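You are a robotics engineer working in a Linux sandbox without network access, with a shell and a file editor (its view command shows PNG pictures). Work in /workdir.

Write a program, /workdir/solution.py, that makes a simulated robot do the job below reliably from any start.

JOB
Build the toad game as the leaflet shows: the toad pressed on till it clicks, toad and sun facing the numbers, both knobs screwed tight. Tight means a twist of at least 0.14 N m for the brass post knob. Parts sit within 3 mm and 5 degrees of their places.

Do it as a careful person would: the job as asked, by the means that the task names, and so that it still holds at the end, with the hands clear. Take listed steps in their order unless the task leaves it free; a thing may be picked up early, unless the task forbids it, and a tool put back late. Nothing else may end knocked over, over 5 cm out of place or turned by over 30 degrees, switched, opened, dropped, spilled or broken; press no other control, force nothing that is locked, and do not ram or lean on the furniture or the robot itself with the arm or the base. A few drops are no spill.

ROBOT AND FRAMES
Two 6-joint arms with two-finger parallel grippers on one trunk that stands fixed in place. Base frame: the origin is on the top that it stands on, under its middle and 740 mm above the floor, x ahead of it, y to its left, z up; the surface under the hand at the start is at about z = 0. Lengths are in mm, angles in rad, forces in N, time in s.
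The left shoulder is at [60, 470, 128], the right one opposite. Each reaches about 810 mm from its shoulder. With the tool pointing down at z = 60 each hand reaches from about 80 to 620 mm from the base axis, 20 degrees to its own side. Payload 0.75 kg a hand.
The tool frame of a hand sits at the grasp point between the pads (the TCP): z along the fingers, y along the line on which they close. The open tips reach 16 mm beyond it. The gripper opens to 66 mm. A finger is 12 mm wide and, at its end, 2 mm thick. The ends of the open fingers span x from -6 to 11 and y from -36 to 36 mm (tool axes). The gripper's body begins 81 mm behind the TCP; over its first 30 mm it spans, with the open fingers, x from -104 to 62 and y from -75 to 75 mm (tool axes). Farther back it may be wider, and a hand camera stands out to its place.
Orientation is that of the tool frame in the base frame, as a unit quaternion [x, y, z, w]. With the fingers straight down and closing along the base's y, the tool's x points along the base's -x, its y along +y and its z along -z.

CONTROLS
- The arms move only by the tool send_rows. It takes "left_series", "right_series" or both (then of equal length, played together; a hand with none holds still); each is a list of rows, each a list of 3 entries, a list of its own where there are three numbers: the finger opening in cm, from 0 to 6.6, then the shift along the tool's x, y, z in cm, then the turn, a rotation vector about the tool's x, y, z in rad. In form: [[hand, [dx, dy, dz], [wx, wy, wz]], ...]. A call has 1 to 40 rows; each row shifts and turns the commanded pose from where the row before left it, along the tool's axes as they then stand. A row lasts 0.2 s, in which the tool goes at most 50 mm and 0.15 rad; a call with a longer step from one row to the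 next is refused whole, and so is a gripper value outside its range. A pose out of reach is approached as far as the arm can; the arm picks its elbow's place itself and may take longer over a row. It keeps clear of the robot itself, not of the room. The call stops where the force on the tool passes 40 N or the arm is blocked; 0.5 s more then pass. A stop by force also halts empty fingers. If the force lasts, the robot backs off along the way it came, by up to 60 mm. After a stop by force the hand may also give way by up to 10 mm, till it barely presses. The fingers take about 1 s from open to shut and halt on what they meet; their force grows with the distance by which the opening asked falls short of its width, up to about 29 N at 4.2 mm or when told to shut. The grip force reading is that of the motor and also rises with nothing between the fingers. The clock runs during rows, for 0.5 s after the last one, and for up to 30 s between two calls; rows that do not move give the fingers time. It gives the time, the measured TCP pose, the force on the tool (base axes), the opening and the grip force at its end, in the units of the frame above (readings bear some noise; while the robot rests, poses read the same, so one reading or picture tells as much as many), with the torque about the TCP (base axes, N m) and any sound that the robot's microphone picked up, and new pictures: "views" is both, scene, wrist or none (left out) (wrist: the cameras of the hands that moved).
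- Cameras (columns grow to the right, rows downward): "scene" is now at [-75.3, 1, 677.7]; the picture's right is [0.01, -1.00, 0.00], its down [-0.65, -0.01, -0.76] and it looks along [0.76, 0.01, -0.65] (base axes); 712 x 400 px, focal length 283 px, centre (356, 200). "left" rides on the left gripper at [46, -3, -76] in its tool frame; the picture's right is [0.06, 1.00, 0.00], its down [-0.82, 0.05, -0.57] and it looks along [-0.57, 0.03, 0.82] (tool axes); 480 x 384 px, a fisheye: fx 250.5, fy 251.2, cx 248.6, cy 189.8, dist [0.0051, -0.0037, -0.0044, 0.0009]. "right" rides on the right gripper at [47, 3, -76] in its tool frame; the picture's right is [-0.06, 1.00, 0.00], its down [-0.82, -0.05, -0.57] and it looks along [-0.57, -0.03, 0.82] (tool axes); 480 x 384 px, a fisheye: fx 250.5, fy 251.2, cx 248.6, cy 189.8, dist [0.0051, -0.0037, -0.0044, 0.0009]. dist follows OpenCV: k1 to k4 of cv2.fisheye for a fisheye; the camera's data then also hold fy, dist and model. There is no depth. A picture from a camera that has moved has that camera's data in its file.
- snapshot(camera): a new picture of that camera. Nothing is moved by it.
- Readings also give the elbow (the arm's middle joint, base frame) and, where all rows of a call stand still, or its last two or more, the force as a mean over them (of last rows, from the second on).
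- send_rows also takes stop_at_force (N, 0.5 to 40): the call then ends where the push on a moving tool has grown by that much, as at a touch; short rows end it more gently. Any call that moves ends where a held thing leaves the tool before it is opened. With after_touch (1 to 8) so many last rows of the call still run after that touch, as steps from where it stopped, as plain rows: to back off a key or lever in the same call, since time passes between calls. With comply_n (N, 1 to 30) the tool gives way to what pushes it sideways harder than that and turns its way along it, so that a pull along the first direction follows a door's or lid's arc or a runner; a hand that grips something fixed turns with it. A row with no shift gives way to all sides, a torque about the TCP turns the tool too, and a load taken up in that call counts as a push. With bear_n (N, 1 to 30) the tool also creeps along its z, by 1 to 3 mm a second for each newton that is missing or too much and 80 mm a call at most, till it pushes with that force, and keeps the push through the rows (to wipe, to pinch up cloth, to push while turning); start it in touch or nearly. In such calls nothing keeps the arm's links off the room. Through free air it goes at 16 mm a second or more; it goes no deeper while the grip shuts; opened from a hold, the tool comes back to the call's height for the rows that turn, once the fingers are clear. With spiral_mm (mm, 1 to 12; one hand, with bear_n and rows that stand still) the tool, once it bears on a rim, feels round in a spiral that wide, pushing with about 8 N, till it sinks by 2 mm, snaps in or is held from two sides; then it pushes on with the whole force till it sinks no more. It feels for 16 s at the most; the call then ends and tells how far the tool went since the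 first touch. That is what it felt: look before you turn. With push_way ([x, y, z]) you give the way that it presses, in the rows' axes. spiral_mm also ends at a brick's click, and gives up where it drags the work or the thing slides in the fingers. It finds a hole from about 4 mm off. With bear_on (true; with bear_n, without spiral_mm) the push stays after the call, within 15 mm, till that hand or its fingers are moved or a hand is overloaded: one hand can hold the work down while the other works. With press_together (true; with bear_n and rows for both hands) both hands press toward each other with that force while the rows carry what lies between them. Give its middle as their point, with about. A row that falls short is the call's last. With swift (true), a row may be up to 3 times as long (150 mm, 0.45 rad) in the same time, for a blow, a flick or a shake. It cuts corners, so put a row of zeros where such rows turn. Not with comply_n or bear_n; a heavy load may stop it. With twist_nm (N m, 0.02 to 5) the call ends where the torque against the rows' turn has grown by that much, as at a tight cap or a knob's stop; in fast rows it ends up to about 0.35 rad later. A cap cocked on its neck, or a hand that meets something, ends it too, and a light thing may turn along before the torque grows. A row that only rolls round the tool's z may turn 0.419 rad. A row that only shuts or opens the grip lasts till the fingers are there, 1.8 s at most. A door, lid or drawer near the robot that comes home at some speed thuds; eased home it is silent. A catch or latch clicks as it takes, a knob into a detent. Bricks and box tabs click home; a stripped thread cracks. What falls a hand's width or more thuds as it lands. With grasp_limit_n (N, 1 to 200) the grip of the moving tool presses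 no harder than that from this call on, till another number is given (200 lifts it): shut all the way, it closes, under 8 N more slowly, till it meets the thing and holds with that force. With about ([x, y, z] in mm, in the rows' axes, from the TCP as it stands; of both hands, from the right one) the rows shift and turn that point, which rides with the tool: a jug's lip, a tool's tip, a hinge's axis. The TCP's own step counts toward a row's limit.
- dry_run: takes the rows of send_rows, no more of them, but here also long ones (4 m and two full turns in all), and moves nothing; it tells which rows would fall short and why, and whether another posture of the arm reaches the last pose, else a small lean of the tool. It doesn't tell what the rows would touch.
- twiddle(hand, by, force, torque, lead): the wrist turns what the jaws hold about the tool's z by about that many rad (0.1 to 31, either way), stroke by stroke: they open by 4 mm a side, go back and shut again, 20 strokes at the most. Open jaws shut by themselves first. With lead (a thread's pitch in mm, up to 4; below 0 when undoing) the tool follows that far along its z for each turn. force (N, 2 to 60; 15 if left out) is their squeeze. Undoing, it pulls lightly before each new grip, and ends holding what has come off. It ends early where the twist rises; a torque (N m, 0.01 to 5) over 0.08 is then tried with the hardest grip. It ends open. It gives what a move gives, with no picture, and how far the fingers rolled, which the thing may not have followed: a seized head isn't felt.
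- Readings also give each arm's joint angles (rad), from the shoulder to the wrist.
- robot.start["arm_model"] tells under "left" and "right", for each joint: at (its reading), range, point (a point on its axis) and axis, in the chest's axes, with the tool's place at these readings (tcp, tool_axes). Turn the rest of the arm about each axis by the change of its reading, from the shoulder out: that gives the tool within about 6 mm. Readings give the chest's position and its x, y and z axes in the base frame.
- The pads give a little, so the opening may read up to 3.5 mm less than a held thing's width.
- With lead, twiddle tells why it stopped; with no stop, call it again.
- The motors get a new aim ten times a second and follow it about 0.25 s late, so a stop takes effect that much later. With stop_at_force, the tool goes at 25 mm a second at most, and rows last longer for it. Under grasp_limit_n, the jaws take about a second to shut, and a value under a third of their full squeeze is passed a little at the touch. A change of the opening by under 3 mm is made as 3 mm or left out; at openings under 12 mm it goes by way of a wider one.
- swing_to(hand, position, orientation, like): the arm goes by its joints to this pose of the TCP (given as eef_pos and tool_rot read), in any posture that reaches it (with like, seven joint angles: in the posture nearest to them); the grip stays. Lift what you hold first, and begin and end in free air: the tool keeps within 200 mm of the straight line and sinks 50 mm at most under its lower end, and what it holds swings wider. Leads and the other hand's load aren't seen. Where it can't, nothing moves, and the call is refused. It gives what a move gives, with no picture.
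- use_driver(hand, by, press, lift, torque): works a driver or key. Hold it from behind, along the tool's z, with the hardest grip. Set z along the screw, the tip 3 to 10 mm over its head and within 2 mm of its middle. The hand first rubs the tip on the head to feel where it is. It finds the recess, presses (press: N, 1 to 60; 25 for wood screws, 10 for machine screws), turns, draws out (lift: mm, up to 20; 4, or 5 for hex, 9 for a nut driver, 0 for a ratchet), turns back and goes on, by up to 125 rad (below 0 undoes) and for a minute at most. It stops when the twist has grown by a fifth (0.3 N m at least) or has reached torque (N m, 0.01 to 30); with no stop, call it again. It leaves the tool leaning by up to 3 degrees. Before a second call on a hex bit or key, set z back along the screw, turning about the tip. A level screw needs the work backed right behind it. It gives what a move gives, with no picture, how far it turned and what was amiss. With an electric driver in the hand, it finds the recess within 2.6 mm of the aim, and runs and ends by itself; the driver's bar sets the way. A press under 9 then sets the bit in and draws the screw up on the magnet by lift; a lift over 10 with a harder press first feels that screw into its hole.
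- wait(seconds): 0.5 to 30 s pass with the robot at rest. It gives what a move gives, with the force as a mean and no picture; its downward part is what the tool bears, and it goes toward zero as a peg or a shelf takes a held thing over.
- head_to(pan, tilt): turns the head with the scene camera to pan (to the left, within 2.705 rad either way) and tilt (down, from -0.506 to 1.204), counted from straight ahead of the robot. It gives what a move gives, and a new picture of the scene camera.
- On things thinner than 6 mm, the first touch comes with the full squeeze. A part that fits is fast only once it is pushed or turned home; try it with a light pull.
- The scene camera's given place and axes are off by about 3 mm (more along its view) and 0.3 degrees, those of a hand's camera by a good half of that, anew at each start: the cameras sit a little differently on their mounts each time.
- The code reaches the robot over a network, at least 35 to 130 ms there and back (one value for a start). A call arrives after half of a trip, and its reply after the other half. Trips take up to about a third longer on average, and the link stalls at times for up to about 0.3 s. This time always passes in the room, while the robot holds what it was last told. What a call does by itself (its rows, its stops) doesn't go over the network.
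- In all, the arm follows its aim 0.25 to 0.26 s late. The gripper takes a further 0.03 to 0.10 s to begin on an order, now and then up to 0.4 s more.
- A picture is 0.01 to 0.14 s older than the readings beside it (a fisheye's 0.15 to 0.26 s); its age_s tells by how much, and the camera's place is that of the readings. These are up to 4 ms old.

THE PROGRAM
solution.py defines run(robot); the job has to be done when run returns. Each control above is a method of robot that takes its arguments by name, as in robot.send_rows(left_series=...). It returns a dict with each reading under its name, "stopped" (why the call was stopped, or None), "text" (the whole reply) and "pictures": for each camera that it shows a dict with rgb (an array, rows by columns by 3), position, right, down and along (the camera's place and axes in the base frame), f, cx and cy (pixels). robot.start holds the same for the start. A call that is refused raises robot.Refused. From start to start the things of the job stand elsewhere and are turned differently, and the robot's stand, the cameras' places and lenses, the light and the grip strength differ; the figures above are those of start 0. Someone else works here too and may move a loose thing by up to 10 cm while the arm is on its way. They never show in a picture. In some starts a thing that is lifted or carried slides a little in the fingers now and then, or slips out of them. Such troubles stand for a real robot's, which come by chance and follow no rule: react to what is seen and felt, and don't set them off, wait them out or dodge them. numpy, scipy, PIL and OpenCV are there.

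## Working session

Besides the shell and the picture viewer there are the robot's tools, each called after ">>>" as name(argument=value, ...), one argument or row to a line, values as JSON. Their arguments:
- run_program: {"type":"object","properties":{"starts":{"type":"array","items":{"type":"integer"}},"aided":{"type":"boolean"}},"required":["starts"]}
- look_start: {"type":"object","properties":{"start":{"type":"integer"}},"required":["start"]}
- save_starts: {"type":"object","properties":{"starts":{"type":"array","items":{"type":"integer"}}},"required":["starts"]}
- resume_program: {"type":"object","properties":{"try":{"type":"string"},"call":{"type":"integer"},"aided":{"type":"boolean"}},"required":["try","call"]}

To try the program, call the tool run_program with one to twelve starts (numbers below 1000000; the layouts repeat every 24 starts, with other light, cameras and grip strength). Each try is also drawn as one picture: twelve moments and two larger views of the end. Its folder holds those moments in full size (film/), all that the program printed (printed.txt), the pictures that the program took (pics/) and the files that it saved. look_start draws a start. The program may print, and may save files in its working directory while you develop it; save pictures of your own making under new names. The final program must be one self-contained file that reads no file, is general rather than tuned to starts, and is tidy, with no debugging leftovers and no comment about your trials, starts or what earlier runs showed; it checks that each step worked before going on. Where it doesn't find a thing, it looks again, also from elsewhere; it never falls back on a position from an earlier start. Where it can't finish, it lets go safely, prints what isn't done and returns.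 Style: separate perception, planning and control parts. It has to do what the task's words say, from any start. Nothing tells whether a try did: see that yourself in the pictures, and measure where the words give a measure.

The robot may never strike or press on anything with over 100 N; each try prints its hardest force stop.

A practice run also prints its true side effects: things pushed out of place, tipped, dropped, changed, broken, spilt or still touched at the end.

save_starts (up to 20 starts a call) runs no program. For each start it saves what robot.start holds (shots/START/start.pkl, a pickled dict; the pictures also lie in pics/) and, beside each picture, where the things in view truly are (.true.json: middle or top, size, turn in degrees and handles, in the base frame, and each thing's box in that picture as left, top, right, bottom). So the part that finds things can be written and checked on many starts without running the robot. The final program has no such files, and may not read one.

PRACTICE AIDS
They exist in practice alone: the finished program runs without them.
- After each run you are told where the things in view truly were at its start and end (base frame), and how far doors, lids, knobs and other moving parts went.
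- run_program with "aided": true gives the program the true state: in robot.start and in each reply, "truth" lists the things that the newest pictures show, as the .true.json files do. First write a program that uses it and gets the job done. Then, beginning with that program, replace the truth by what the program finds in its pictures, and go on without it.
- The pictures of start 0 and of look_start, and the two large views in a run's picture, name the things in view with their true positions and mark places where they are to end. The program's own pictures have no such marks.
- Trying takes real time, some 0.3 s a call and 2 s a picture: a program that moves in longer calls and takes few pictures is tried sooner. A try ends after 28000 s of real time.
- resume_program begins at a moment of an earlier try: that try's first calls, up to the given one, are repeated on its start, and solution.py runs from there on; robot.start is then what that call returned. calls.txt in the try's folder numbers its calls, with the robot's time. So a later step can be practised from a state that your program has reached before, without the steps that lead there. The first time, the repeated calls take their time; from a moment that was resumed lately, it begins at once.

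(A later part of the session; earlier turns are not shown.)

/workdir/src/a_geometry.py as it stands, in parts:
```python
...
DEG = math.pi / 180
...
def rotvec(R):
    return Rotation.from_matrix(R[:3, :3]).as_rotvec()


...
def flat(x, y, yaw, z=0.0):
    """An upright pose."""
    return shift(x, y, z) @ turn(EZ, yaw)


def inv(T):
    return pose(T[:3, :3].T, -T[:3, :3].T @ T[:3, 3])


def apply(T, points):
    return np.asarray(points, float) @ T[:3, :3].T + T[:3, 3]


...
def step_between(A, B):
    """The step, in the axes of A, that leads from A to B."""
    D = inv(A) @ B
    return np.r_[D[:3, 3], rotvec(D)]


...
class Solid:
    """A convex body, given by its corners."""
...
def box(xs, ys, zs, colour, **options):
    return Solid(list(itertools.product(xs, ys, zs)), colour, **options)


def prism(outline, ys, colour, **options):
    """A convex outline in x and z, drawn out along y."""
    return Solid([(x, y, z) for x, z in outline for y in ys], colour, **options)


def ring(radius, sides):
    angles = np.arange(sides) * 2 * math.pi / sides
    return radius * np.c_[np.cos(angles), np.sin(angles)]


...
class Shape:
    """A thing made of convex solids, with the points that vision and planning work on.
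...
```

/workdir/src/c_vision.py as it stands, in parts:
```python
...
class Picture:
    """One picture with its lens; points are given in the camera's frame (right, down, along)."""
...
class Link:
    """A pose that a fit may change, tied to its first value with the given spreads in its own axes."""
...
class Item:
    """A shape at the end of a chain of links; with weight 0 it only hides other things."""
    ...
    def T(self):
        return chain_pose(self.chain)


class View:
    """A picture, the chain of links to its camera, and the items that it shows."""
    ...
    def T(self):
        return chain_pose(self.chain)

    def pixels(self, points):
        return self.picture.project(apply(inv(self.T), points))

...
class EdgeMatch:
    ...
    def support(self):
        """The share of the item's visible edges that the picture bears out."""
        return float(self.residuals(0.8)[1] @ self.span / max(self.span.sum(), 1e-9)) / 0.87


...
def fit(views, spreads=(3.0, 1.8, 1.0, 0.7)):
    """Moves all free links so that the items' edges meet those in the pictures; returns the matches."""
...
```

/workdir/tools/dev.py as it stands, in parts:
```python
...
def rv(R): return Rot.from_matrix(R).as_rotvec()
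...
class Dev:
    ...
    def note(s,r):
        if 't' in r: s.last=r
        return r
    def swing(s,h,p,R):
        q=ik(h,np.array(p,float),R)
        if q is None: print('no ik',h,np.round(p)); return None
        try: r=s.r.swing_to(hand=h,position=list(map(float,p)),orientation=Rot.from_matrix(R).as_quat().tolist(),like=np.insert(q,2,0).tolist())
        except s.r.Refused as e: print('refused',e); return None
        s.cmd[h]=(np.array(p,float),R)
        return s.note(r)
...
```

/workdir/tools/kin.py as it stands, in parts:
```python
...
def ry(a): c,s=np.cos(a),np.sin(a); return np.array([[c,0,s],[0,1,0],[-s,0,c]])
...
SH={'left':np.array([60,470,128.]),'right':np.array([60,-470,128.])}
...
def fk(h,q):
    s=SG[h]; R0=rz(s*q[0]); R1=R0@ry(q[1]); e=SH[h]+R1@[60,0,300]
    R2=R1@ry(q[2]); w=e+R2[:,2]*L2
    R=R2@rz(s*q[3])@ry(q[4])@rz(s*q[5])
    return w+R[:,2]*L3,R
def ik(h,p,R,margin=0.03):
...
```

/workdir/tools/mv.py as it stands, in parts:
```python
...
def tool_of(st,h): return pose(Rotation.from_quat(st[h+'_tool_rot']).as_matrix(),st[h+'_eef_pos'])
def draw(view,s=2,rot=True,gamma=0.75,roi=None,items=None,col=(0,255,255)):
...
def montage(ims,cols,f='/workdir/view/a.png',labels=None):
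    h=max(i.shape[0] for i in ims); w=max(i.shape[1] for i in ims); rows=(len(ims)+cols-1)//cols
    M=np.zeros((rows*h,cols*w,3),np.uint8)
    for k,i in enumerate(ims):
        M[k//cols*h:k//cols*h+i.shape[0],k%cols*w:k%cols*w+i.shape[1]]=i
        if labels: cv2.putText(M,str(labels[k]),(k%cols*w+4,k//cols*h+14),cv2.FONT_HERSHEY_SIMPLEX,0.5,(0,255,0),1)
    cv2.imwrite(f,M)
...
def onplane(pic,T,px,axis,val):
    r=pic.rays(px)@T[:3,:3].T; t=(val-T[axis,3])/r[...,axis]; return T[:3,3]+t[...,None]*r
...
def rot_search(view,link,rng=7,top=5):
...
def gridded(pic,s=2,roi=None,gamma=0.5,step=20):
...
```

```bash
cd /workdir; cat > tools/t1.py <<'E'
exec(open('/workdir/tools/mv.py').read())
L=pickle.load(open('runs/007_start22/log.pkl','rb'))
def finger(side,w):
    S=[]
    inner=lambda z:0.1*(14-z)
    pts=[(x,inner(z)+t,z) for z,xs,th in [(14,(1,11.3),1.3),(-15,(-9,16.9),8.8),(-40,(-17.8,21.6),14),(-56,(-23,21.6),16)] for x in xs for t in (0,th)]
    S.append(pts)
    S.append([(20.5+x,inner(z-52.5)+t,z-52.5) for x,z in ring(8.8,12) for t in (0,16)])
    S.append([(x,y,z) for x in (-16,21.4) for z in (-80,-58) for y in (inner(z),25)])
    return [Solid(np.array(p)*(1,side,1)+(0,side*w/2,0),'dark') for p in S]
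def fingers(w): return Shape(finger(1,w)+finger(-1,w),1.5)
if __name__=='__main__':
  V=[];M=Link(inv(tool_of(L[0]['state'],'left'))@Picture(L[0]['pic']).reported,2,0.3)
  for i,w in zip((0,1,2,3,4),(66,50,35,20,6)): V.append(View(Picture(L[i]['pic']),[M],[Item(fingers(w),[])]))
  ms=fit(V); print(M.T[:3,3],step_between(M.prior,M.T),[round(m.support(),2) for m in ms])
  ims=[draw(V[i],2,rot=False,gamma=.5,roi=(0,100,480,284)) for i in (0,3)]
  sh=fingers(66)
  for i,(ax,lab) in zip((12,14),((1,'xz'),(0,'yz'))):
    p=Picture(L[i]['pic']); H=Link(tool_of(L[i]['state'],'left'),10,4); v=View(p,[Link(p.reported,1,3)],[Item(sh,[H])])
    print(rot_search(v,v.chain[0],7)); s=2.0
    a,z=np.meshgrid(np.arange(-120,120,1/s),np.arange(-250,34,1/s))
    pts=np.stack([a,a*0,z] if ax==1 else [a*0,a,z],-1)
    im=cv2.remap(p.rgb[:,:,::-1].copy(),v.pixels(apply(H.T,pts)).astype(np.float32),None,cv2.INTER_CUBIC); im=(255*(im/255.)**.5).astype(np.uint8)
    for x in range(-120,120,20):
        for zz in range(-240,30,20): cv2.circle(im,(int((x+120)*s),int((zz+250)*s)),2 if x%100==0 or zz%100==0 else 1,(0,0,255),-1)
    print(inv(H.T)@v.T[:,3])
    u=v.pixels(H.T[:3,3]); ims.append(np.hstack([im,draw(v,4,roi=(u[0]-60,u[1]-20,120,142),gamma=.5)]))
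  montage(ims,2)
E
python tools/t1.py
```

```text
[ 46.28  -1.84 -76.48] [ 0.77  0.98 -0.67  0.01  0.    0.  ] [0.59, 0.58, 0.54, 0.48, 0.47]
0.6917037477031597
[ -12.33 -260.12  -97.46    1.  ]
0.7350737901977037
[-253.84  -17.08  -94.34    1.  ]
```

View /workdir/view/a.png

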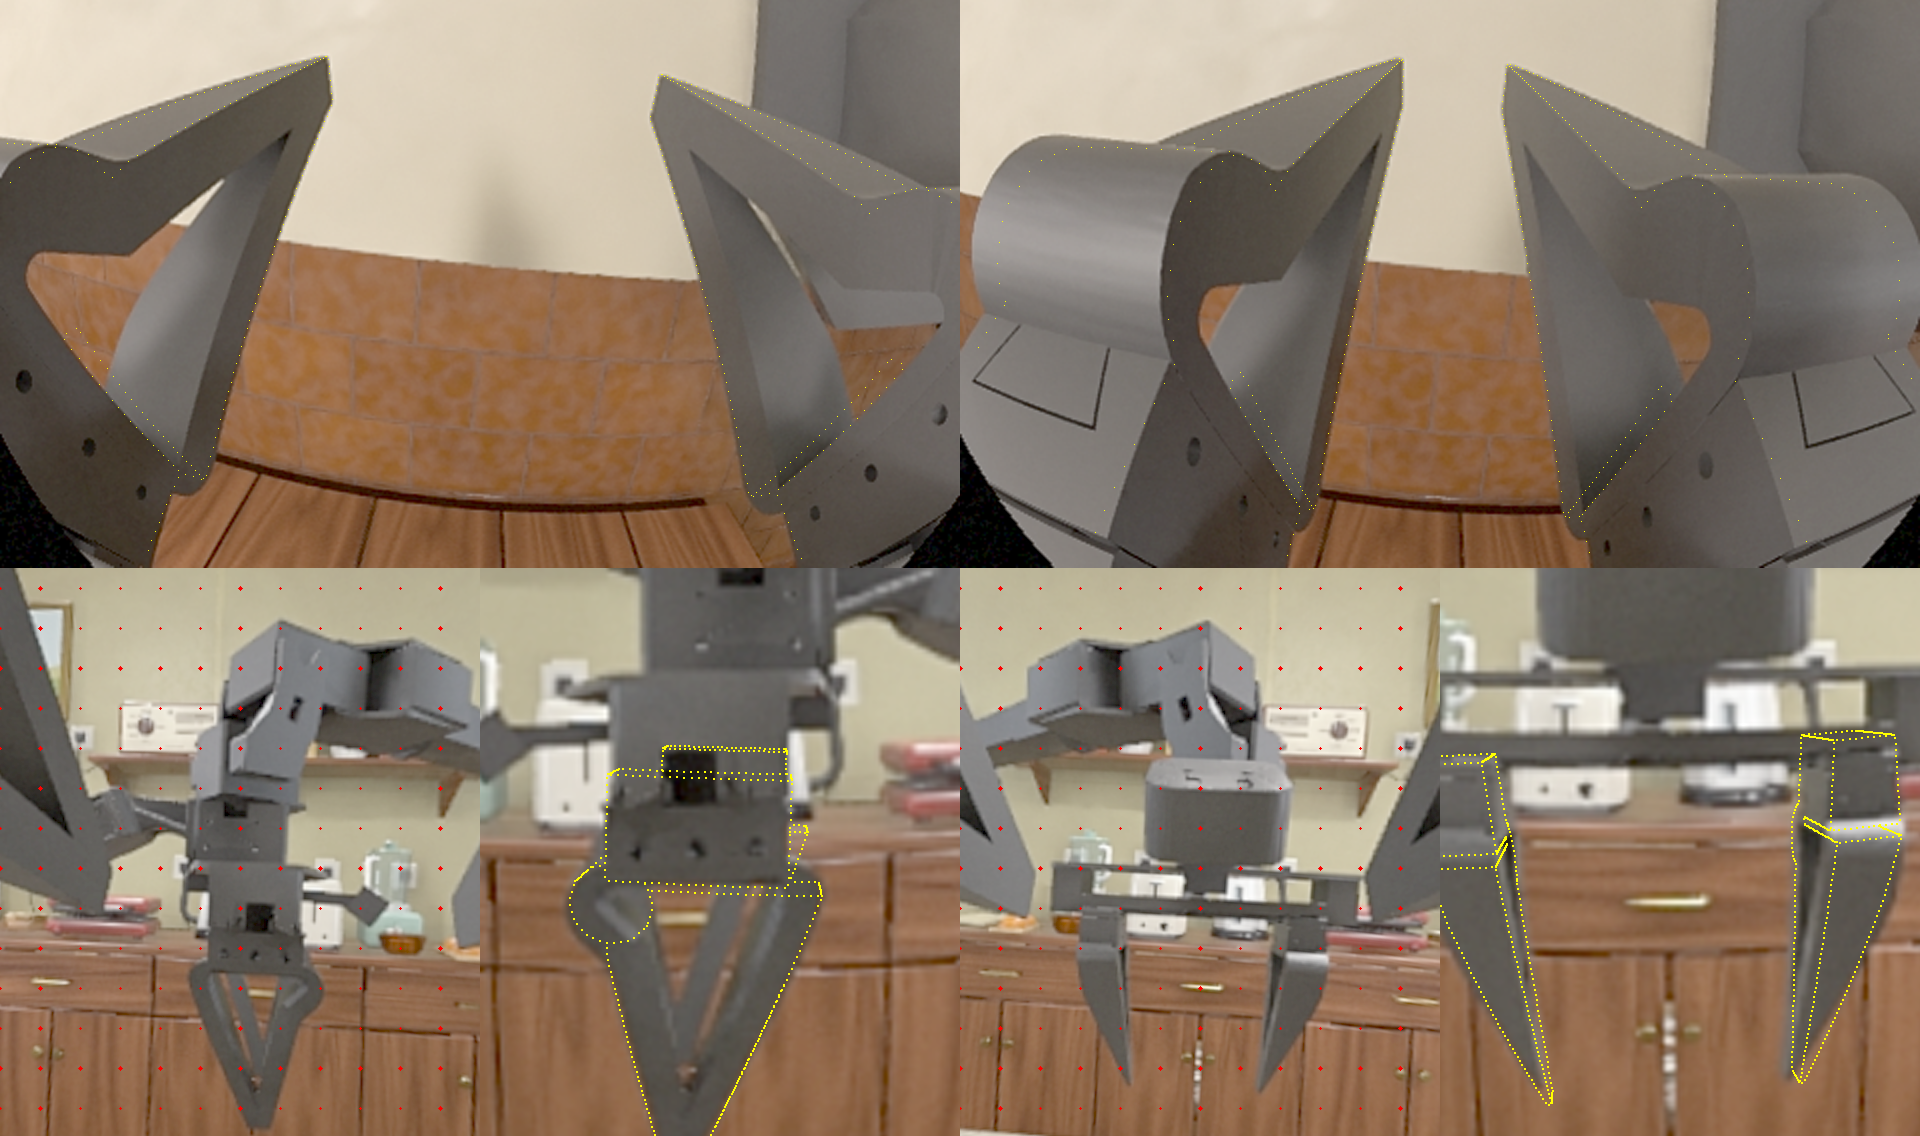

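```bash
cd /workdir; cat > tools/t1.py <<'E'
exec(open('/workdir/tools/mv.py').read())
L=pickle.load(open('runs/006_start22/log.pkl','rb'))
montage([draw(View(Picture(L[i]['pic']),[]),1) for i in range(6,18)],4,labels=list(range(6,18)))
st=pickle.load(open('shots/10/start.pkl','rb'))
cv2.imwrite('view/b.png',gridded(Picture(st['pictures']['scene']),2,gamma=.8))
E
python tools/t1.py
```

```text
(no output)
```

View /workdir/view/a.png

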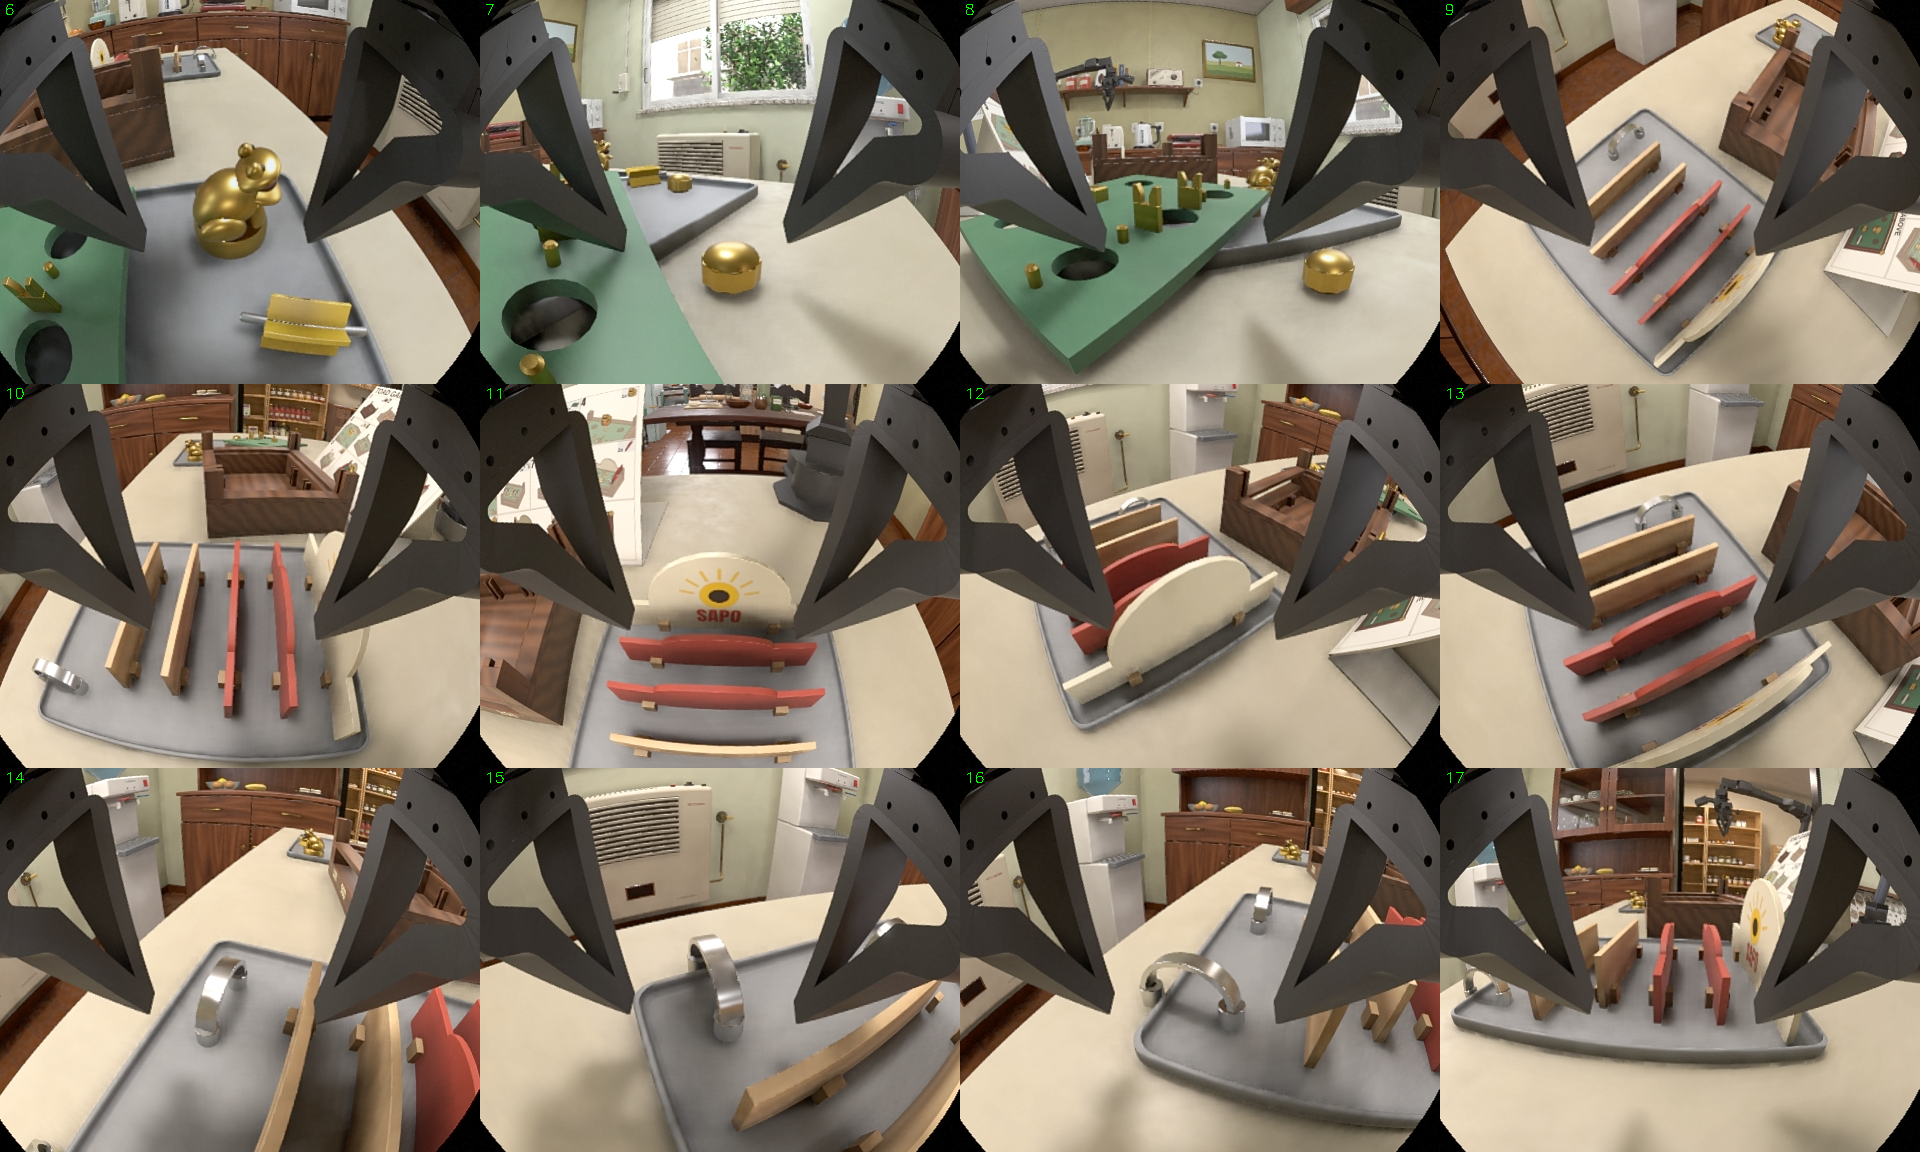

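View /workdir/view/b.png

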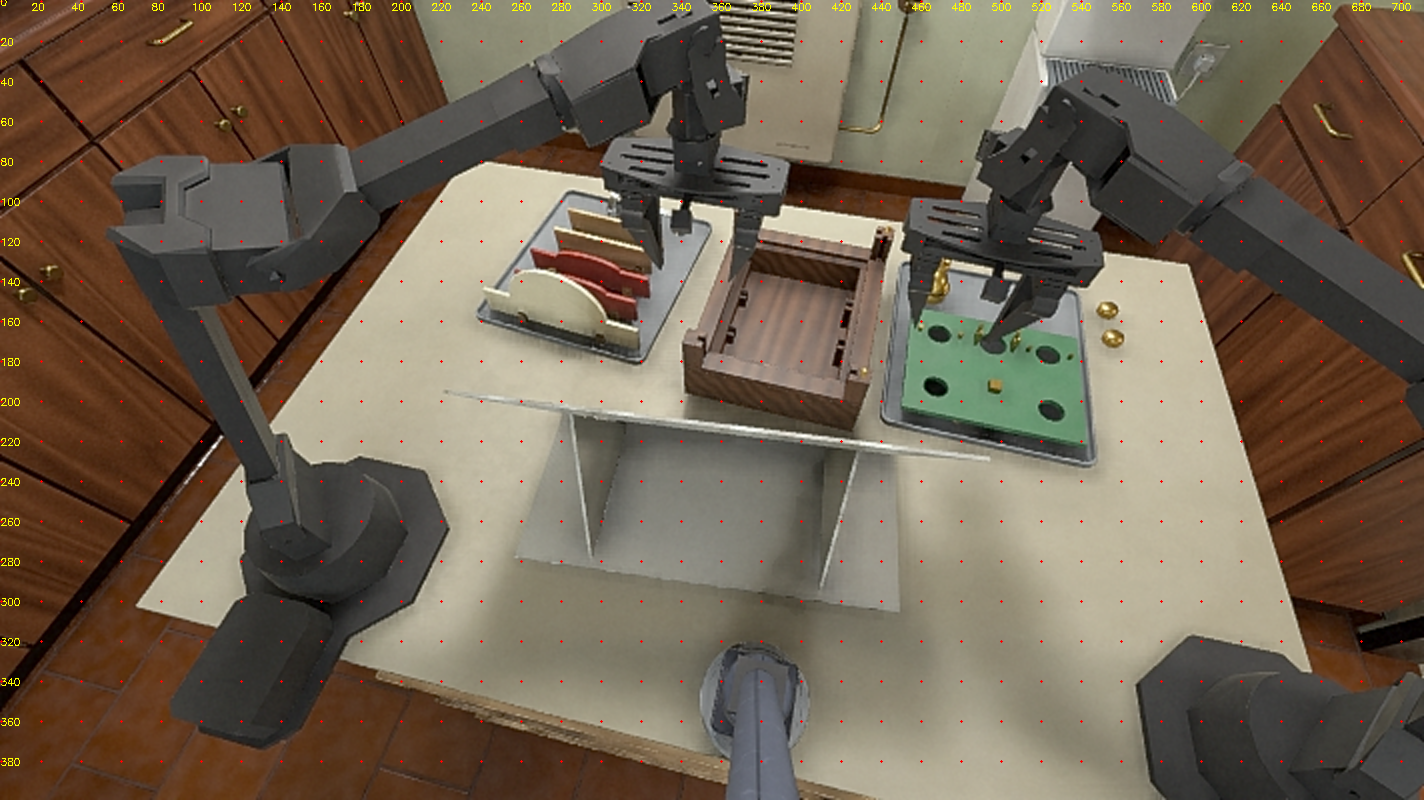

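```bash
cd /workdir; cat > tools/t1.py <<'E'
exec(open('/workdir/tools/mv.py').read())
st=pickle.load(open('shots/10/start.pkl','rb')); p=Picture(st['pictures']['scene'])
T=flat(200,82,95*DEG); C=inv(T)@p.reported
for n,u,ax,v in [('base',(258,278),2,1),('base',(449.5,304.5),2,1),('top',(221.5,195),2,265),('top',(494.5,229),2,265),('foot',(295.5,277),2,2),('foot',(410,293),2,2),('stop',(285,206),0,128),('stop',(429,225),0,-128),('basef',(282,207),2,1),('basef',(447,226),2,1)]:
    print(n,onplane(p,C,np.array(u,float),ax,v))
L=pickle.load(open('runs/006_start22/log.pkl','rb'))
for i in (5,6,7,9,11,12,14,15,16,17): print(i,[(t['name'].split()[-1],t['centre'],t['yaw'],t['tilt']) for t in L[i]['truth'] if 'toad game' not in t['name']]) if i in (6,12) else 0
E
python tools/t1.py
```

```text
base [203.58  95.94   1.  ]
base [-213.89   97.4     1.  ]
top [203.06  55.14 265.  ]
top [-212.98   59.66  265.  ]
foot [121.72  82.96   2.  ]
foot [-130.47   84.56    2.  ]
stop [128.    13.84 184.86]
stop [-128.     37.89  217.65]
basef [200.68 -92.09   1.  ]
basef [-214.74  -92.5     1.  ]
6 [('board', [398.0, 255.0, 58.0], 90.0, 0), ('board', [444.0, 255.0, 32.0], 90.0, 0), ('board', [490.0, 255.0, 32.0], 90.0, 0), ('divider', [536.0, 255.0, 28.0], 90.0, 0), ('divider', [582.0, 255.0, 28.0], 90.0, 0), ('deck', [470.0, -345.0, 40.0], 90.0, 0), ('wheel', [636.0, -339.0, 16.0], 155.0, 0), ('bridge', [635.0, 195.0, 23.0], 90.0, 0), ('bridge', [656.0, 340.0, 22.0], 176.0, 6), ('toad', [619.0, -263.0, 34.0], 90.0, 0), ('knob', [519.0, -500.0, 9.0], 62.0, 0), ('knob', [631.0, -398.0, 14.0], 178.0, 0), ('tray', [520.0, -345.0, 12.0], 90.0, 0), ('tray', [520.0, 255.0, 10.0], 90.0, 0)]
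12 [('board', [398.0, 255.0, 58.0], 90.0, 0), ('board', [444.0, 255.0, 32.0], 90.0, 0), ('board', [490.0, 255.0, 32.0], 90.0, 0), ('divider', [536.0, 255.0, 28.0], 90.0, 0), ('divider', [582.0, 255.0, 28.0], 90.0, 0), ('deck', [415.0, -410.0, 37.0], 46.0, 6), ('wheel', [636.0, -339.0, 16.0], 155.0, 0), ('bridge', [635.0, 195.0, 23.0], 90.0, 0), ('bridge', [656.0, 340.0, 22.0], 176.0, 6), ('toad', [619.0, -263.0, 34.0], 90.0, 0), ('knob', [513.0, -514.0, 9.0], 105.0, 0), ('knob', [631.0, -398.0, 14.0], 178.0, 0), ('tray', [520.0, 255.0, 10.0], 90.0, 0), ('tray', [520.0, -345.0, 12.0], 90.0, 0)]
```

```bash
cd /workdir; cat >> tools/mv.py <<'E'
def rectify(v,T,a,b,axes='xz',at=0.0,s=4,gamma=.7,step=10):
    A,B=np.meshgrid(np.arange(a[0],a[1],1/s),np.arange(b[1],b[0],-1/s)); P=np.full(A.shape+(3,),float(at)); P[...,'xyz'.index(axes[0])]=A; P[...,'xyz'.index(axes[1])]=B
    im=cv2.remap(v.picture.rgb[:,:,::-1].copy(),v.pixels(apply(T,P)).astype(np.float32),None,cv2.INTER_CUBIC); im=(255*(im/255.)**gamma).astype(np.uint8)
    for x in range(int(np.ceil(a[0]/step))*step,a[1],step):
        for y in range(int(np.ceil(b[0]/step))*step,b[1],step): cv2.circle(im,(int((x-a[0])*s),int((b[1]-y)*s)),2 if x%(5*step)==0 and y%(5*step)==0 else 1,(255,0,0) if x==0 or y==0 else (0,255,0),-1)
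    return im
E
cat > tools/t2.py <<'E'
exec(open('/workdir/tools/mv.py').read())
L=pickle.load(open('runs/006_start22/log.pkl','rb'))
masks=pickle.load(open('view/masks22.pkl','rb'))
def dome(a,b,z0,n=16,lim=90): return [(a*math.sin(t),z0+b*math.cos(t)) for t in np.linspace(-lim*DEG,lim*DEG,n)]
div=Shape([box((-77,77),(-3,3),(0,46),'p')]); red=Shape([box((-93,93),(-3,3),(0,40),'r'),prism(dome(60,14,40),(-3,3),'r')])
sun=Shape([box((-116,116),(-3,3),(0,36),'c'),prism(dome(80,70,36),(-3,3),'c')])
Ts=[flat(398+46*k,255,90*DEG,5) for k in range(5)]
links=[Link(T,[1,1,.1],[1,.1,.3]) for T in Ts]
V=[]
for i in range(9,18):
    p=Picture(L[i]['pic']); v=View(p,[Link(p.reported,8,5)],[Item(s,[l]) for s,l in zip((sun,red,red,div,div),links)],masks['left']); V.append(v)
if __name__=='__main__':
  for l in links: l.fixed=True
  for v in V: print(rot_search(v,v.chain[0]),v.T[:3,3]-v.picture.reported[:3,3],rotvec(v.T@inv(v.picture.reported))/DEG)
  pickle.dump([v.T for v in V],open('view/boardposes.pkl','wb'))
  montage([rectify(V[3],Ts[0],(-120,120),(-8,112),at=3),rectify(V[2],Ts[0],(-120,120),(-8,112),at=-3),rectify(V[4],Ts[2],(-120,120),(-8,62),at=3),rectify(V[2],Ts[1],(-120,120),(-8,62),at=-3)],2)
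E
python tools/t2.py
```

```text
0.9191492604081754 [-4.2   1.99 -3.78] [-2.04 -1.99  1.75]
0.8374986411271624 [-3.82 -0.71 -1.02] [-1.35 -2.    2.57]
0.647040926946085 [-8.66 -0.09  3.3 ] [-1.36 -2.41  2.26]
0.8769249342261712 [-1.4  -1.94  1.63] [-2.5  -1.06  2.15]
0.9051389455744514 [-2.56 -1.5  -1.68] [-2.04 -1.64  2.3 ]
0.700485727970243 [-5.03 -1.11  1.04] [-1.99 -1.81  2.88]
0.3345877520661757 [-1.94 -8.71  2.63] [ 0.11 -2.97  2.25]
0.6317364735815287 [-1.91  1.8  -2.  ] [-1.47 -1.15  3.06]
0.7551822492073351 [-2.96  1.93 -1.11] [-0.16 -0.72  3.3 ]
```

View /workdir/view/a.png

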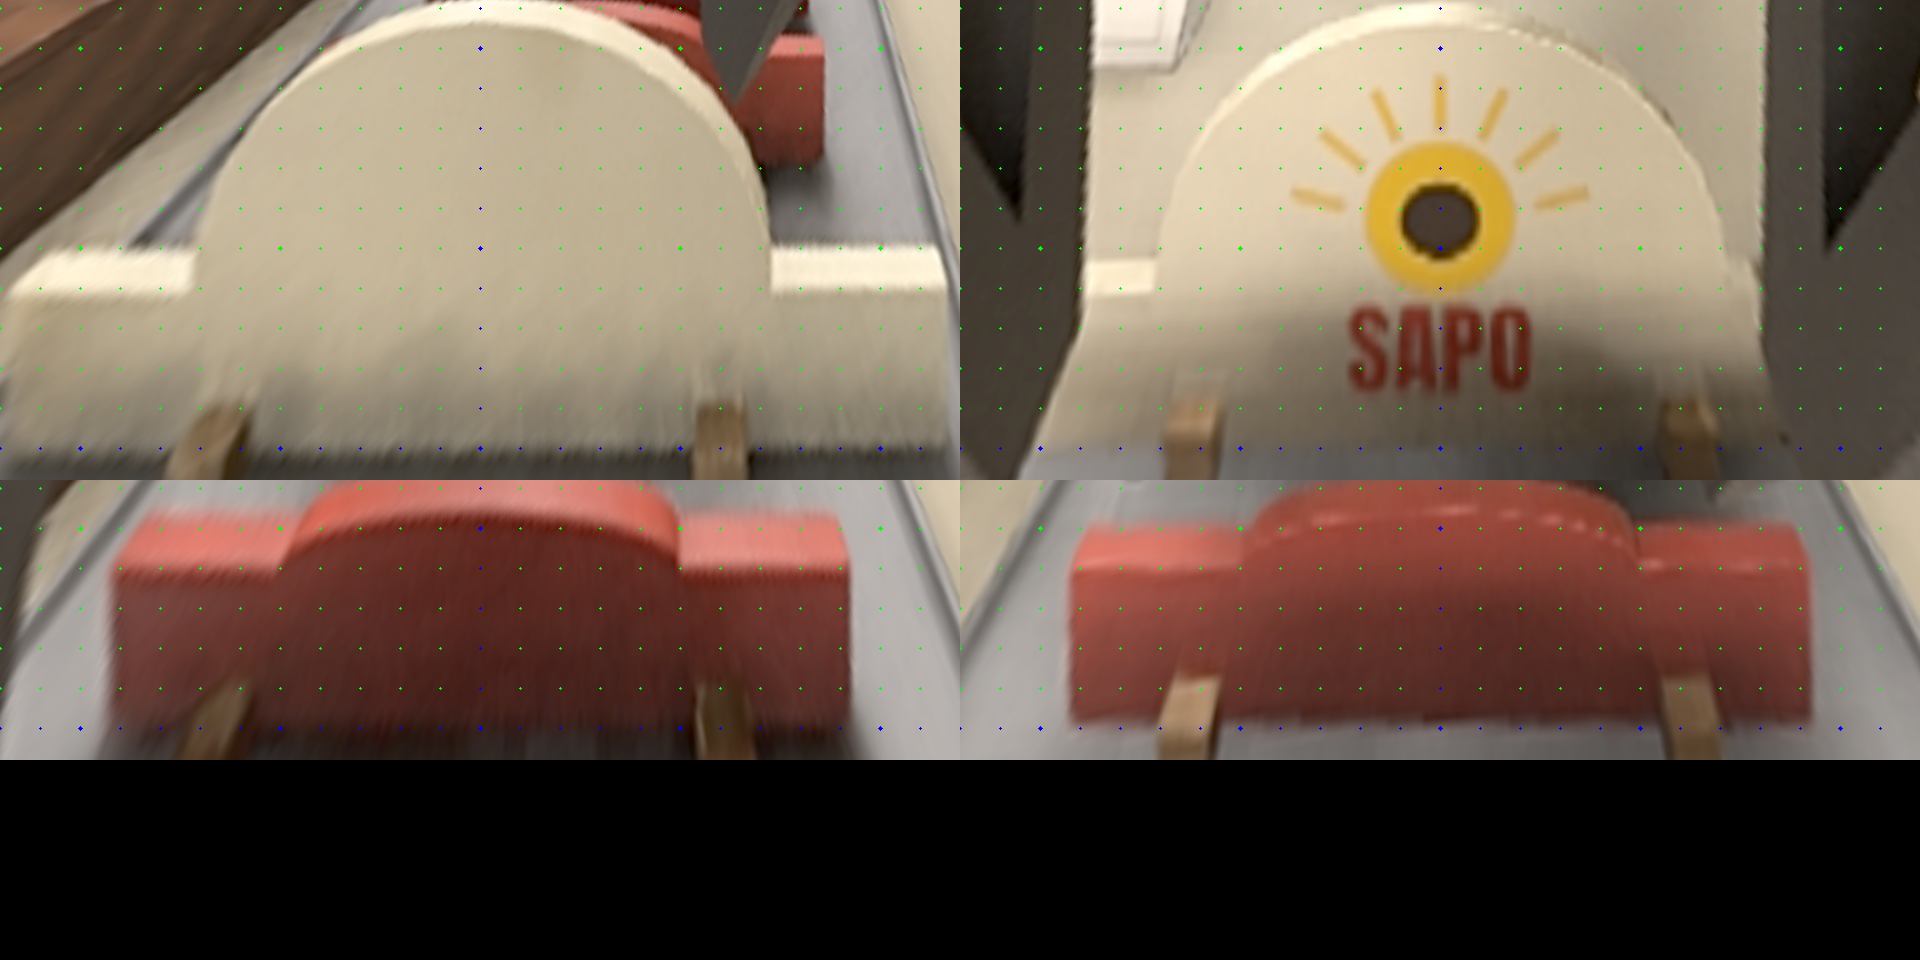

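```bash
cd /workdir; cat > tools/t3.py <<'E'
exec(open('/workdir/tools/t2.py').read().split("if __name__")[0])
for v,T in zip(V,pickle.load(open('view/boardposes.pkl','rb'))): v.chain[0].T=T
R=[View(Picture(L[i]['pic']),[Link(T,3,1)]) for i,T in enumerate(pickle.load(open('view/deckposes.pkl','rb')))]
def near(v,p,w=90,s=5,rot=True):
    u=v.pixels(np.array(p,float)); return draw(v,s,roi=(u[0]-w/2,u[1]-w/2,w,w),items=[],rot=rot) if v.items==[] else draw(View(v.picture,v.chain),s,roi=(u[0]-w/2,u[1]-w/2,w,w),rot=rot)
if __name__=='__main__':
  ims=[near(R[i],(619,-263,34),120,4) for i in (4,5,6)]+[near(R[6],(636,-339,16),160,3),near(R[5],(636,-339,16),120,4),near(V[7],(656,340,22),120,4),near(V[5],(635,195,23),120,4)]
  p=Picture(L[7]['pic']); ims.append(draw(View(p,[]),6,roi=(188,76,80,80)))
  montage(ims,4)
E
python tools/t3.py
```

```text
(no output)
```

View /workdir/view/a.png

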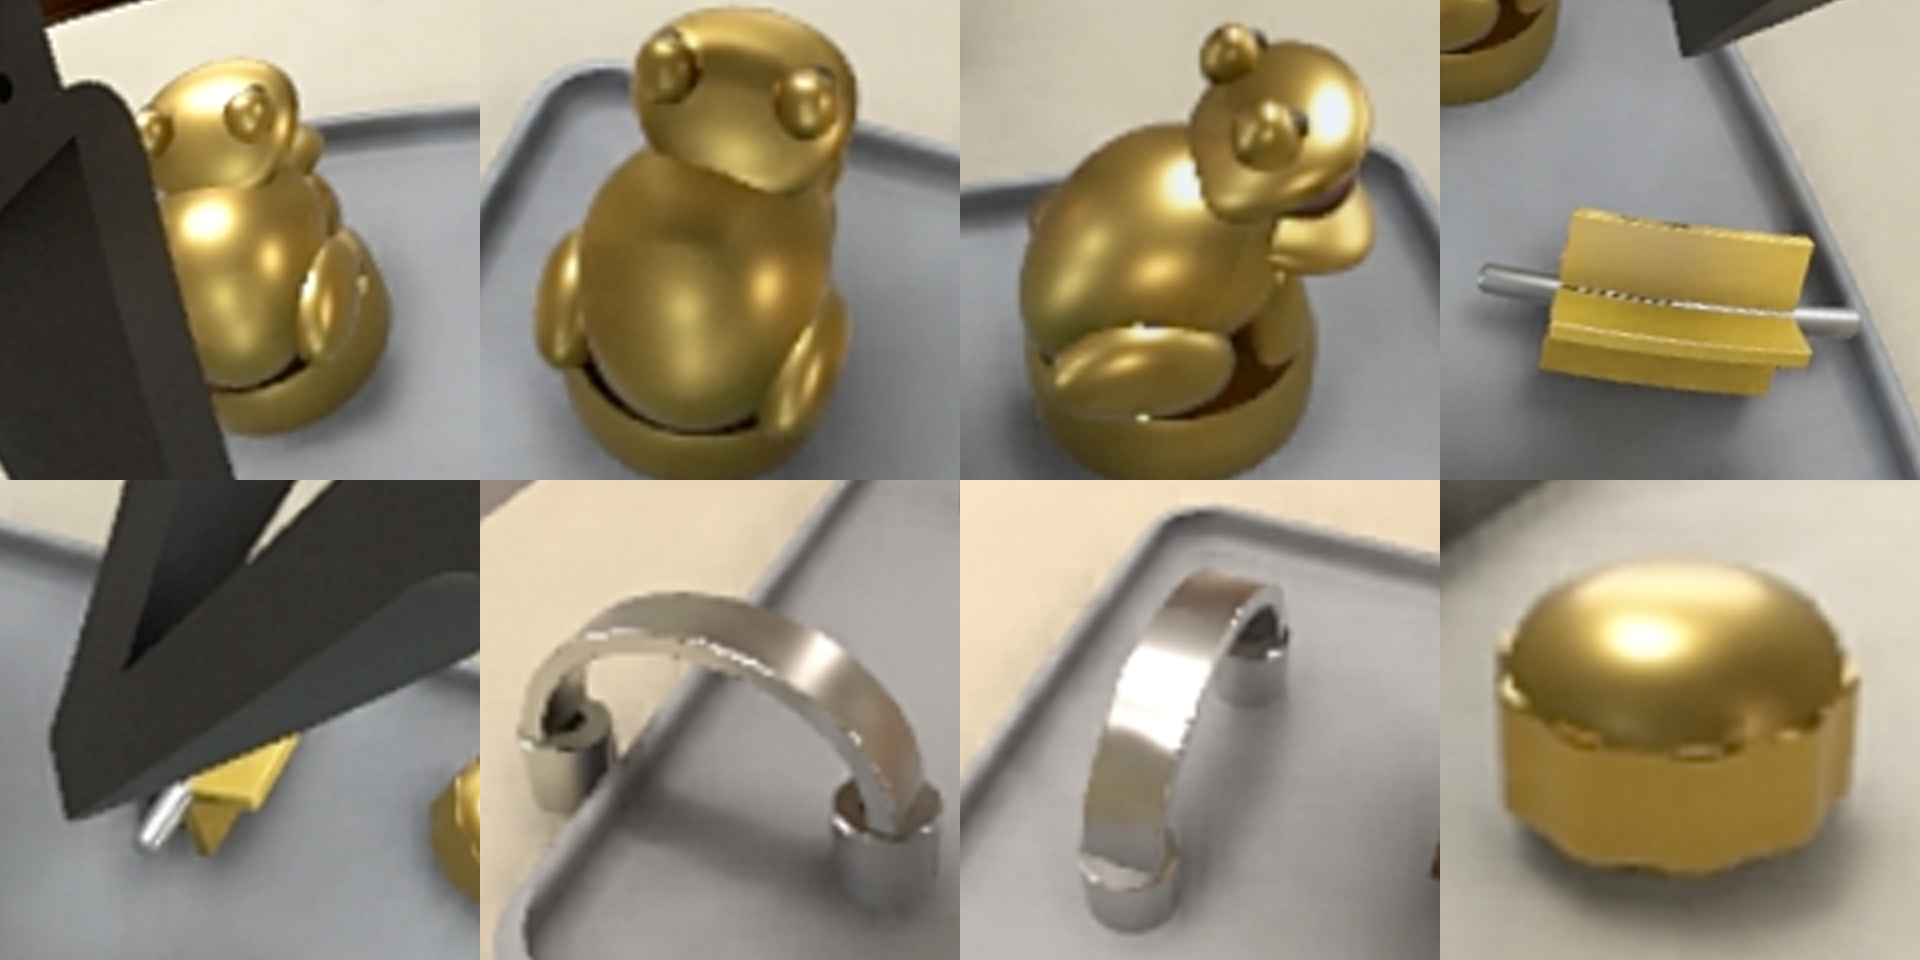

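```bash
cd /workdir; cat > solution.py <<'E'
import sys; sys.path.insert(0,'/workdir/tools')
from dev import *
def run(robot):
    D=Dev(robot); log=[]
    print({k:v for k,v in robot.start.items() if k.startswith('left')})
    posts={'left':[((430,300,230),0),((470,100,230),25)],'right':[((430,-300,230),0),((470,-100,230),25)]}
    rng=np.random.default_rng(1)
    for k in range(2):
        q0={}
        for h in SH:
            p,t=posts[h][k]; R=ry(np.radians(180-t)); D.swing(h,p,R); q0[h]=ik(h,np.array(p,float),R)
        def go(dq,tag,n=0):
            S={}
            for h in SH:
                p,R=fk(h,q0[h]+dq); p0,R0=D.cmd[h]
                S[h+'_series']=[[6.6,(R0.T@(p-p0)/10).tolist(),rv(R0.T@R).tolist()]]+[[6.6,[0,0,0],[0,0,0]]]*n; D.cmd[h]=(p,R)
            r=D.note(robot.send_rows(**S)); rec(dq,tag,r)
        def rec(dq,tag,r): log.append(dict(k=k,tag=tag,t=r['t'],**{h:(q0[h]+dq,np.delete(r[h+'_joint angles'],2),r[h+'_eef_pos'],r[h+'_tool_rot'],r[h+'_force']) for h in SH}))
        amp=np.array([.03,.02,.025,.06,.04,.04]); sg=np.array([1,1,-1,1,1,1])
        for a in list(np.linspace(0,1,7))[1:]+list(np.linspace(1,-1,13))[1:]+list(np.linspace(-1,0,7))[1:]: go(amp*sg*a,'tri')
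        dq=amp*sg*0.8; go(dq,'step')
        for w in (.5,1,2,4,8): rec(dq,'wait',D.note(robot.wait(seconds=w)))
        for i in range(14):
            dq=amp*rng.uniform(-.7,.7,6); go(dq,'rand',i%2*2)
        for j in range(2):
            dq=amp*rng.uniform(-.5,.5,6); S={h+'_series':[] for h in SH}
            for a in [1,1,-.8,-.8,.6,.6,-.45,-.45,.3,.3,-.2,-.2,.1,.1,0]:
                for h in SH:
                    p,R=fk(h,q0[h]+dq+a*amp*sg*.6); p0,R0=D.cmd[h]; S[h+'_series'].append([6.6,(R0.T@(p-p0)/10).tolist(),rv(R0.T@R).tolist()]); D.cmd[h]=(p,R)
            rec(dq,'dither',D.note(robot.send_rows(**S)))
    pickle.dump(log,open('servo.pkl','wb'))
E
```

```text
(no output)
```

>>> run_program(
  starts=[22,3],
)

```text
start 22: the program ran to its end; ended at 126 s after 96 calls; force stops 0; side effects: none; picture: runs/009_start22/film.png
truly, at the start (base frame, mm): toad game cabinet middle [449.0, -47.0, 59.0], turned 100.0 degrees; cream sun board middle [398.0, 255.0, 58.0], turned 90.0 degrees; red side board middle [444.0, 255.0, 32.0], turned 90.0 degrees; red side board middle [490.0, 255.0, 32.0], turned 90.0 degrees; pale divider middle [536.0, 255.0, 28.0], turned 90.0 degrees; pale divider middle [582.0, 255.0, 28.0], turned 90.0 degrees; green deck middle [470.0, -345.0, 40.0], turned 90.0 degrees; yellow paddle wheel middle [636.0, -339.0, 16.0], turned 155.0 degrees; chrome bridge middle [635.0, 195.0, 23.0], turned 90.0 degrees; chrome bridge middle [656.0, 340.0, 22.0], turned 176.0 degrees; brass toad middle [619.0, -263.0, 34.0], turned 90.0 degrees; brass post knob middle [519.0, -500.0, 9.0], turned 62.0 degrees; brass post knob middle [631.0, -398.0, 14.0], turned 178.0 degrees; toad game leaflet middle [200.0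, -68.0, 133.0], turned 89.0 degrees; grey parts tray middle [520.0, 255.0, 10.0], turned 90.0 degrees; grey parts tray middle [520.0, -345.0, 12.0], turned 90.0 degrees
truly, at the end (base frame, mm): toad game cabinet middle [449.0, -47.0, 59.0], turned 100.0 degrees; cream sun board middle [398.0, 255.0, 58.0], turned 90.0 degrees; red side board middle [444.0, 255.0, 32.0], turned 90.0 degrees; red side board middle [490.0, 255.0, 32.0], turned 90.0 degrees; pale divider middle [536.0, 255.0, 28.0], turned 90.0 degrees; pale divider middle [582.0, 255.0, 28.0], turned 90.0 degrees; green deck middle [470.0, -345.0, 40.0], turned 90.0 degrees; yellow paddle wheel middle [636.0, -339.0, 16.0], turned 155.0 degrees; chrome bridge middle [635.0, 195.0, 23.0], turned 90.0 degrees; chrome bridge middle [656.0, 340.0, 22.0], turned 176.0 degrees; brass toad middle [619.0, -263.0, 34.0], turned 90.0 degrees; brass post knob middle [519.0, -500.0, 9.0], turned 62.0 degrees; brass post knob middle [631.0, -398.0, 14.0], turned 178.0 degrees; grey parts tray middle [520.0, 255.0, 10.0], turned 90.0 degrees; toad game leaflet middle [200.0, -68.0, 133.0], turned 89.0 degrees; grey parts tray middle [520.0, -345.0, 12.0], turned 90.0 degrees
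{'left_eef_pos': [327.5, 132.2, 266.4], 'left_tool_rot': [0.002, 1.0, 0.007, -0.005], 'left_force': [-0.6, -0.3, -0.8], 'left_ft_torque': [0.02, 0.0, -0.01], 'left_grip_width': 66.0, 'left_grip_force': 0.1, 'left_joint angles': [0.901, 0.286, 0.0, 1.059, 0.0, 1.813, 0.897], 'left_elbow': [147.9, 359.0, 399.0]}

start 3: the program ran to its end; ended at 128 s after 96 calls; force stops 0; side effects: none; picture: runs/009_start3/film.png
truly, at the start (base frame, mm): toad game cabinet middle [524.0, -44.0, 59.0], turned 80.0 degrees; cream sun board middle [398.0, 253.0, 58.0], turned 92.0 degrees; red side board middle [444.0, 254.0, 32.0], turned 92.0 degrees; red side board middle [490.0, 256.0, 32.0], turned 92.0 degrees; pale divider middle [536.0, 258.0, 28.0], turned 92.0 degrees; pale divider middle [582.0, 259.0, 28.0], turned 92.0 degrees; green deck middle [470.0, -345.0, 40.0], turned 90.0 degrees; yellow paddle wheel middle [636.0, -505.0, 11.0], turned -24.0 degrees; chrome bridge middle [637.0, 201.0, 23.0], turned 92.0 degrees; chrome bridge middle [633.0, 338.0, 23.0], turned 96.0 degrees; brass toad middle [619.0, -263.0, 34.0], turned 90.0 degrees; brass post knob middle [590.0, -445.0, 14.0], turned 90.0 degrees; brass post knob middle [633.0, -337.0, 14.0], turned -85.0 degrees; toad game leaflet middle [202.0, -52.0, 133.0], turned 91.0 degrees; grey parts tray middle [520.0, -345.0, 12.0], turned 90.0 degrees
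truly, at the end (base frame, mm): toad game cabinet middle [524.0, -44.0, 59.0], turned 80.0 degrees; cream sun board middle [398.0, 253.0, 58.0], turned 92.0 degrees; red side board middle [444.0, 254.0, 32.0], turned 92.0 degrees; red side board middle [490.0, 256.0, 32.0], turned 92.0 degrees; pale divider middle [536.0, 258.0, 28.0], turned 92.0 degrees; pale divider middle [582.0, 259.0, 28.0], turned 92.0 degrees; green deck middle [470.0, -345.0, 40.0], turned 90.0 degrees; yellow paddle wheel middle [636.0, -505.0, 11.0], turned -24.0 degrees; chrome bridge middle [637.0, 201.0, 23.0], turned 92.0 degrees; chrome bridge middle [633.0, 338.0, 23.0], turned 96.0 degrees; brass toad middle [619.0, -263.0, 34.0], turned 90.0 degrees; brass post knob middle [590.0, -445.0, 14.0], turned 90.0 degrees; brass post knob middle [633.0, -337.0, 14.0], turned -85.0 degrees; grey parts tray middle [520.0, 257.0, 10.0], turned 92.0 degrees; toad game leaflet middle [202.0, -52.0, 133.0], turned 91.0 degrees; grey parts tray middle [520.0, -345.0, 12.0], turned 90.0 degrees
{'left_eef_pos': [337.4, 703.9, 227.4], 'left_tool_rot': [-0.003, 1.0, -0.009, -0.012], 'left_force': [0.0, -0.2, 0.8], 'left_ft_torque': [0.02, 0.01, 0.0], 'left_grip_width': 65.9, 'left_grip_force': 0.0, 'left_joint angles': [-0.698, 0.033, 0.0, 1.534, -0.003, 1.606, -0.695], 'left_elbow': [113.1, 515.0, 426.0]}
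```

```bash
cd /workdir; cat > tools/t4.py <<'E'
import pickle,numpy as np,sys
import matplotlib; matplotlib.use('Agg'); import matplotlib.pyplot as plt
fig,ax=plt.subplots(4,6,figsize=(19,10))
for i,(s,h) in enumerate([(22,'left'),(3,'right')]):
  L=pickle.load(open(f'runs/009_start{s}/servo.pkl','rb'))
  for k in (0,1):
    l=[x for x in L if x['k']==k]; c=np.array([x[h][0] for x in l]); m=np.array([x[h][1] for x in l])
    for j in range(6):
        a=ax[2*i+k,j]; a.plot((c[:,j]-c[0,j])*1e3,'k.-',lw=.5,ms=2); a.plot((m[:,j]-c[0,j])*1e3,'r.-',lw=.5,ms=3); a.plot((m[:,j]-c[:,j])*1e3,'b.',ms=4); a.grid()
plt.tight_layout(); plt.savefig('view/a.png',dpi=95)
print(np.diff([x['t'] for x in l]).round(2))
E
python tools/t4.py
```

```text
Traceback (most recent call last):
  File "/workdir/tools/t4.py", line 2, in <module>
    import matplotlib; matplotlib.use('Agg'); import matplotlib.pyplot as plt
    ^^^^^^^^^^^^^^^^^
ModuleNotFoundError: No module named 'matplotlib'
```

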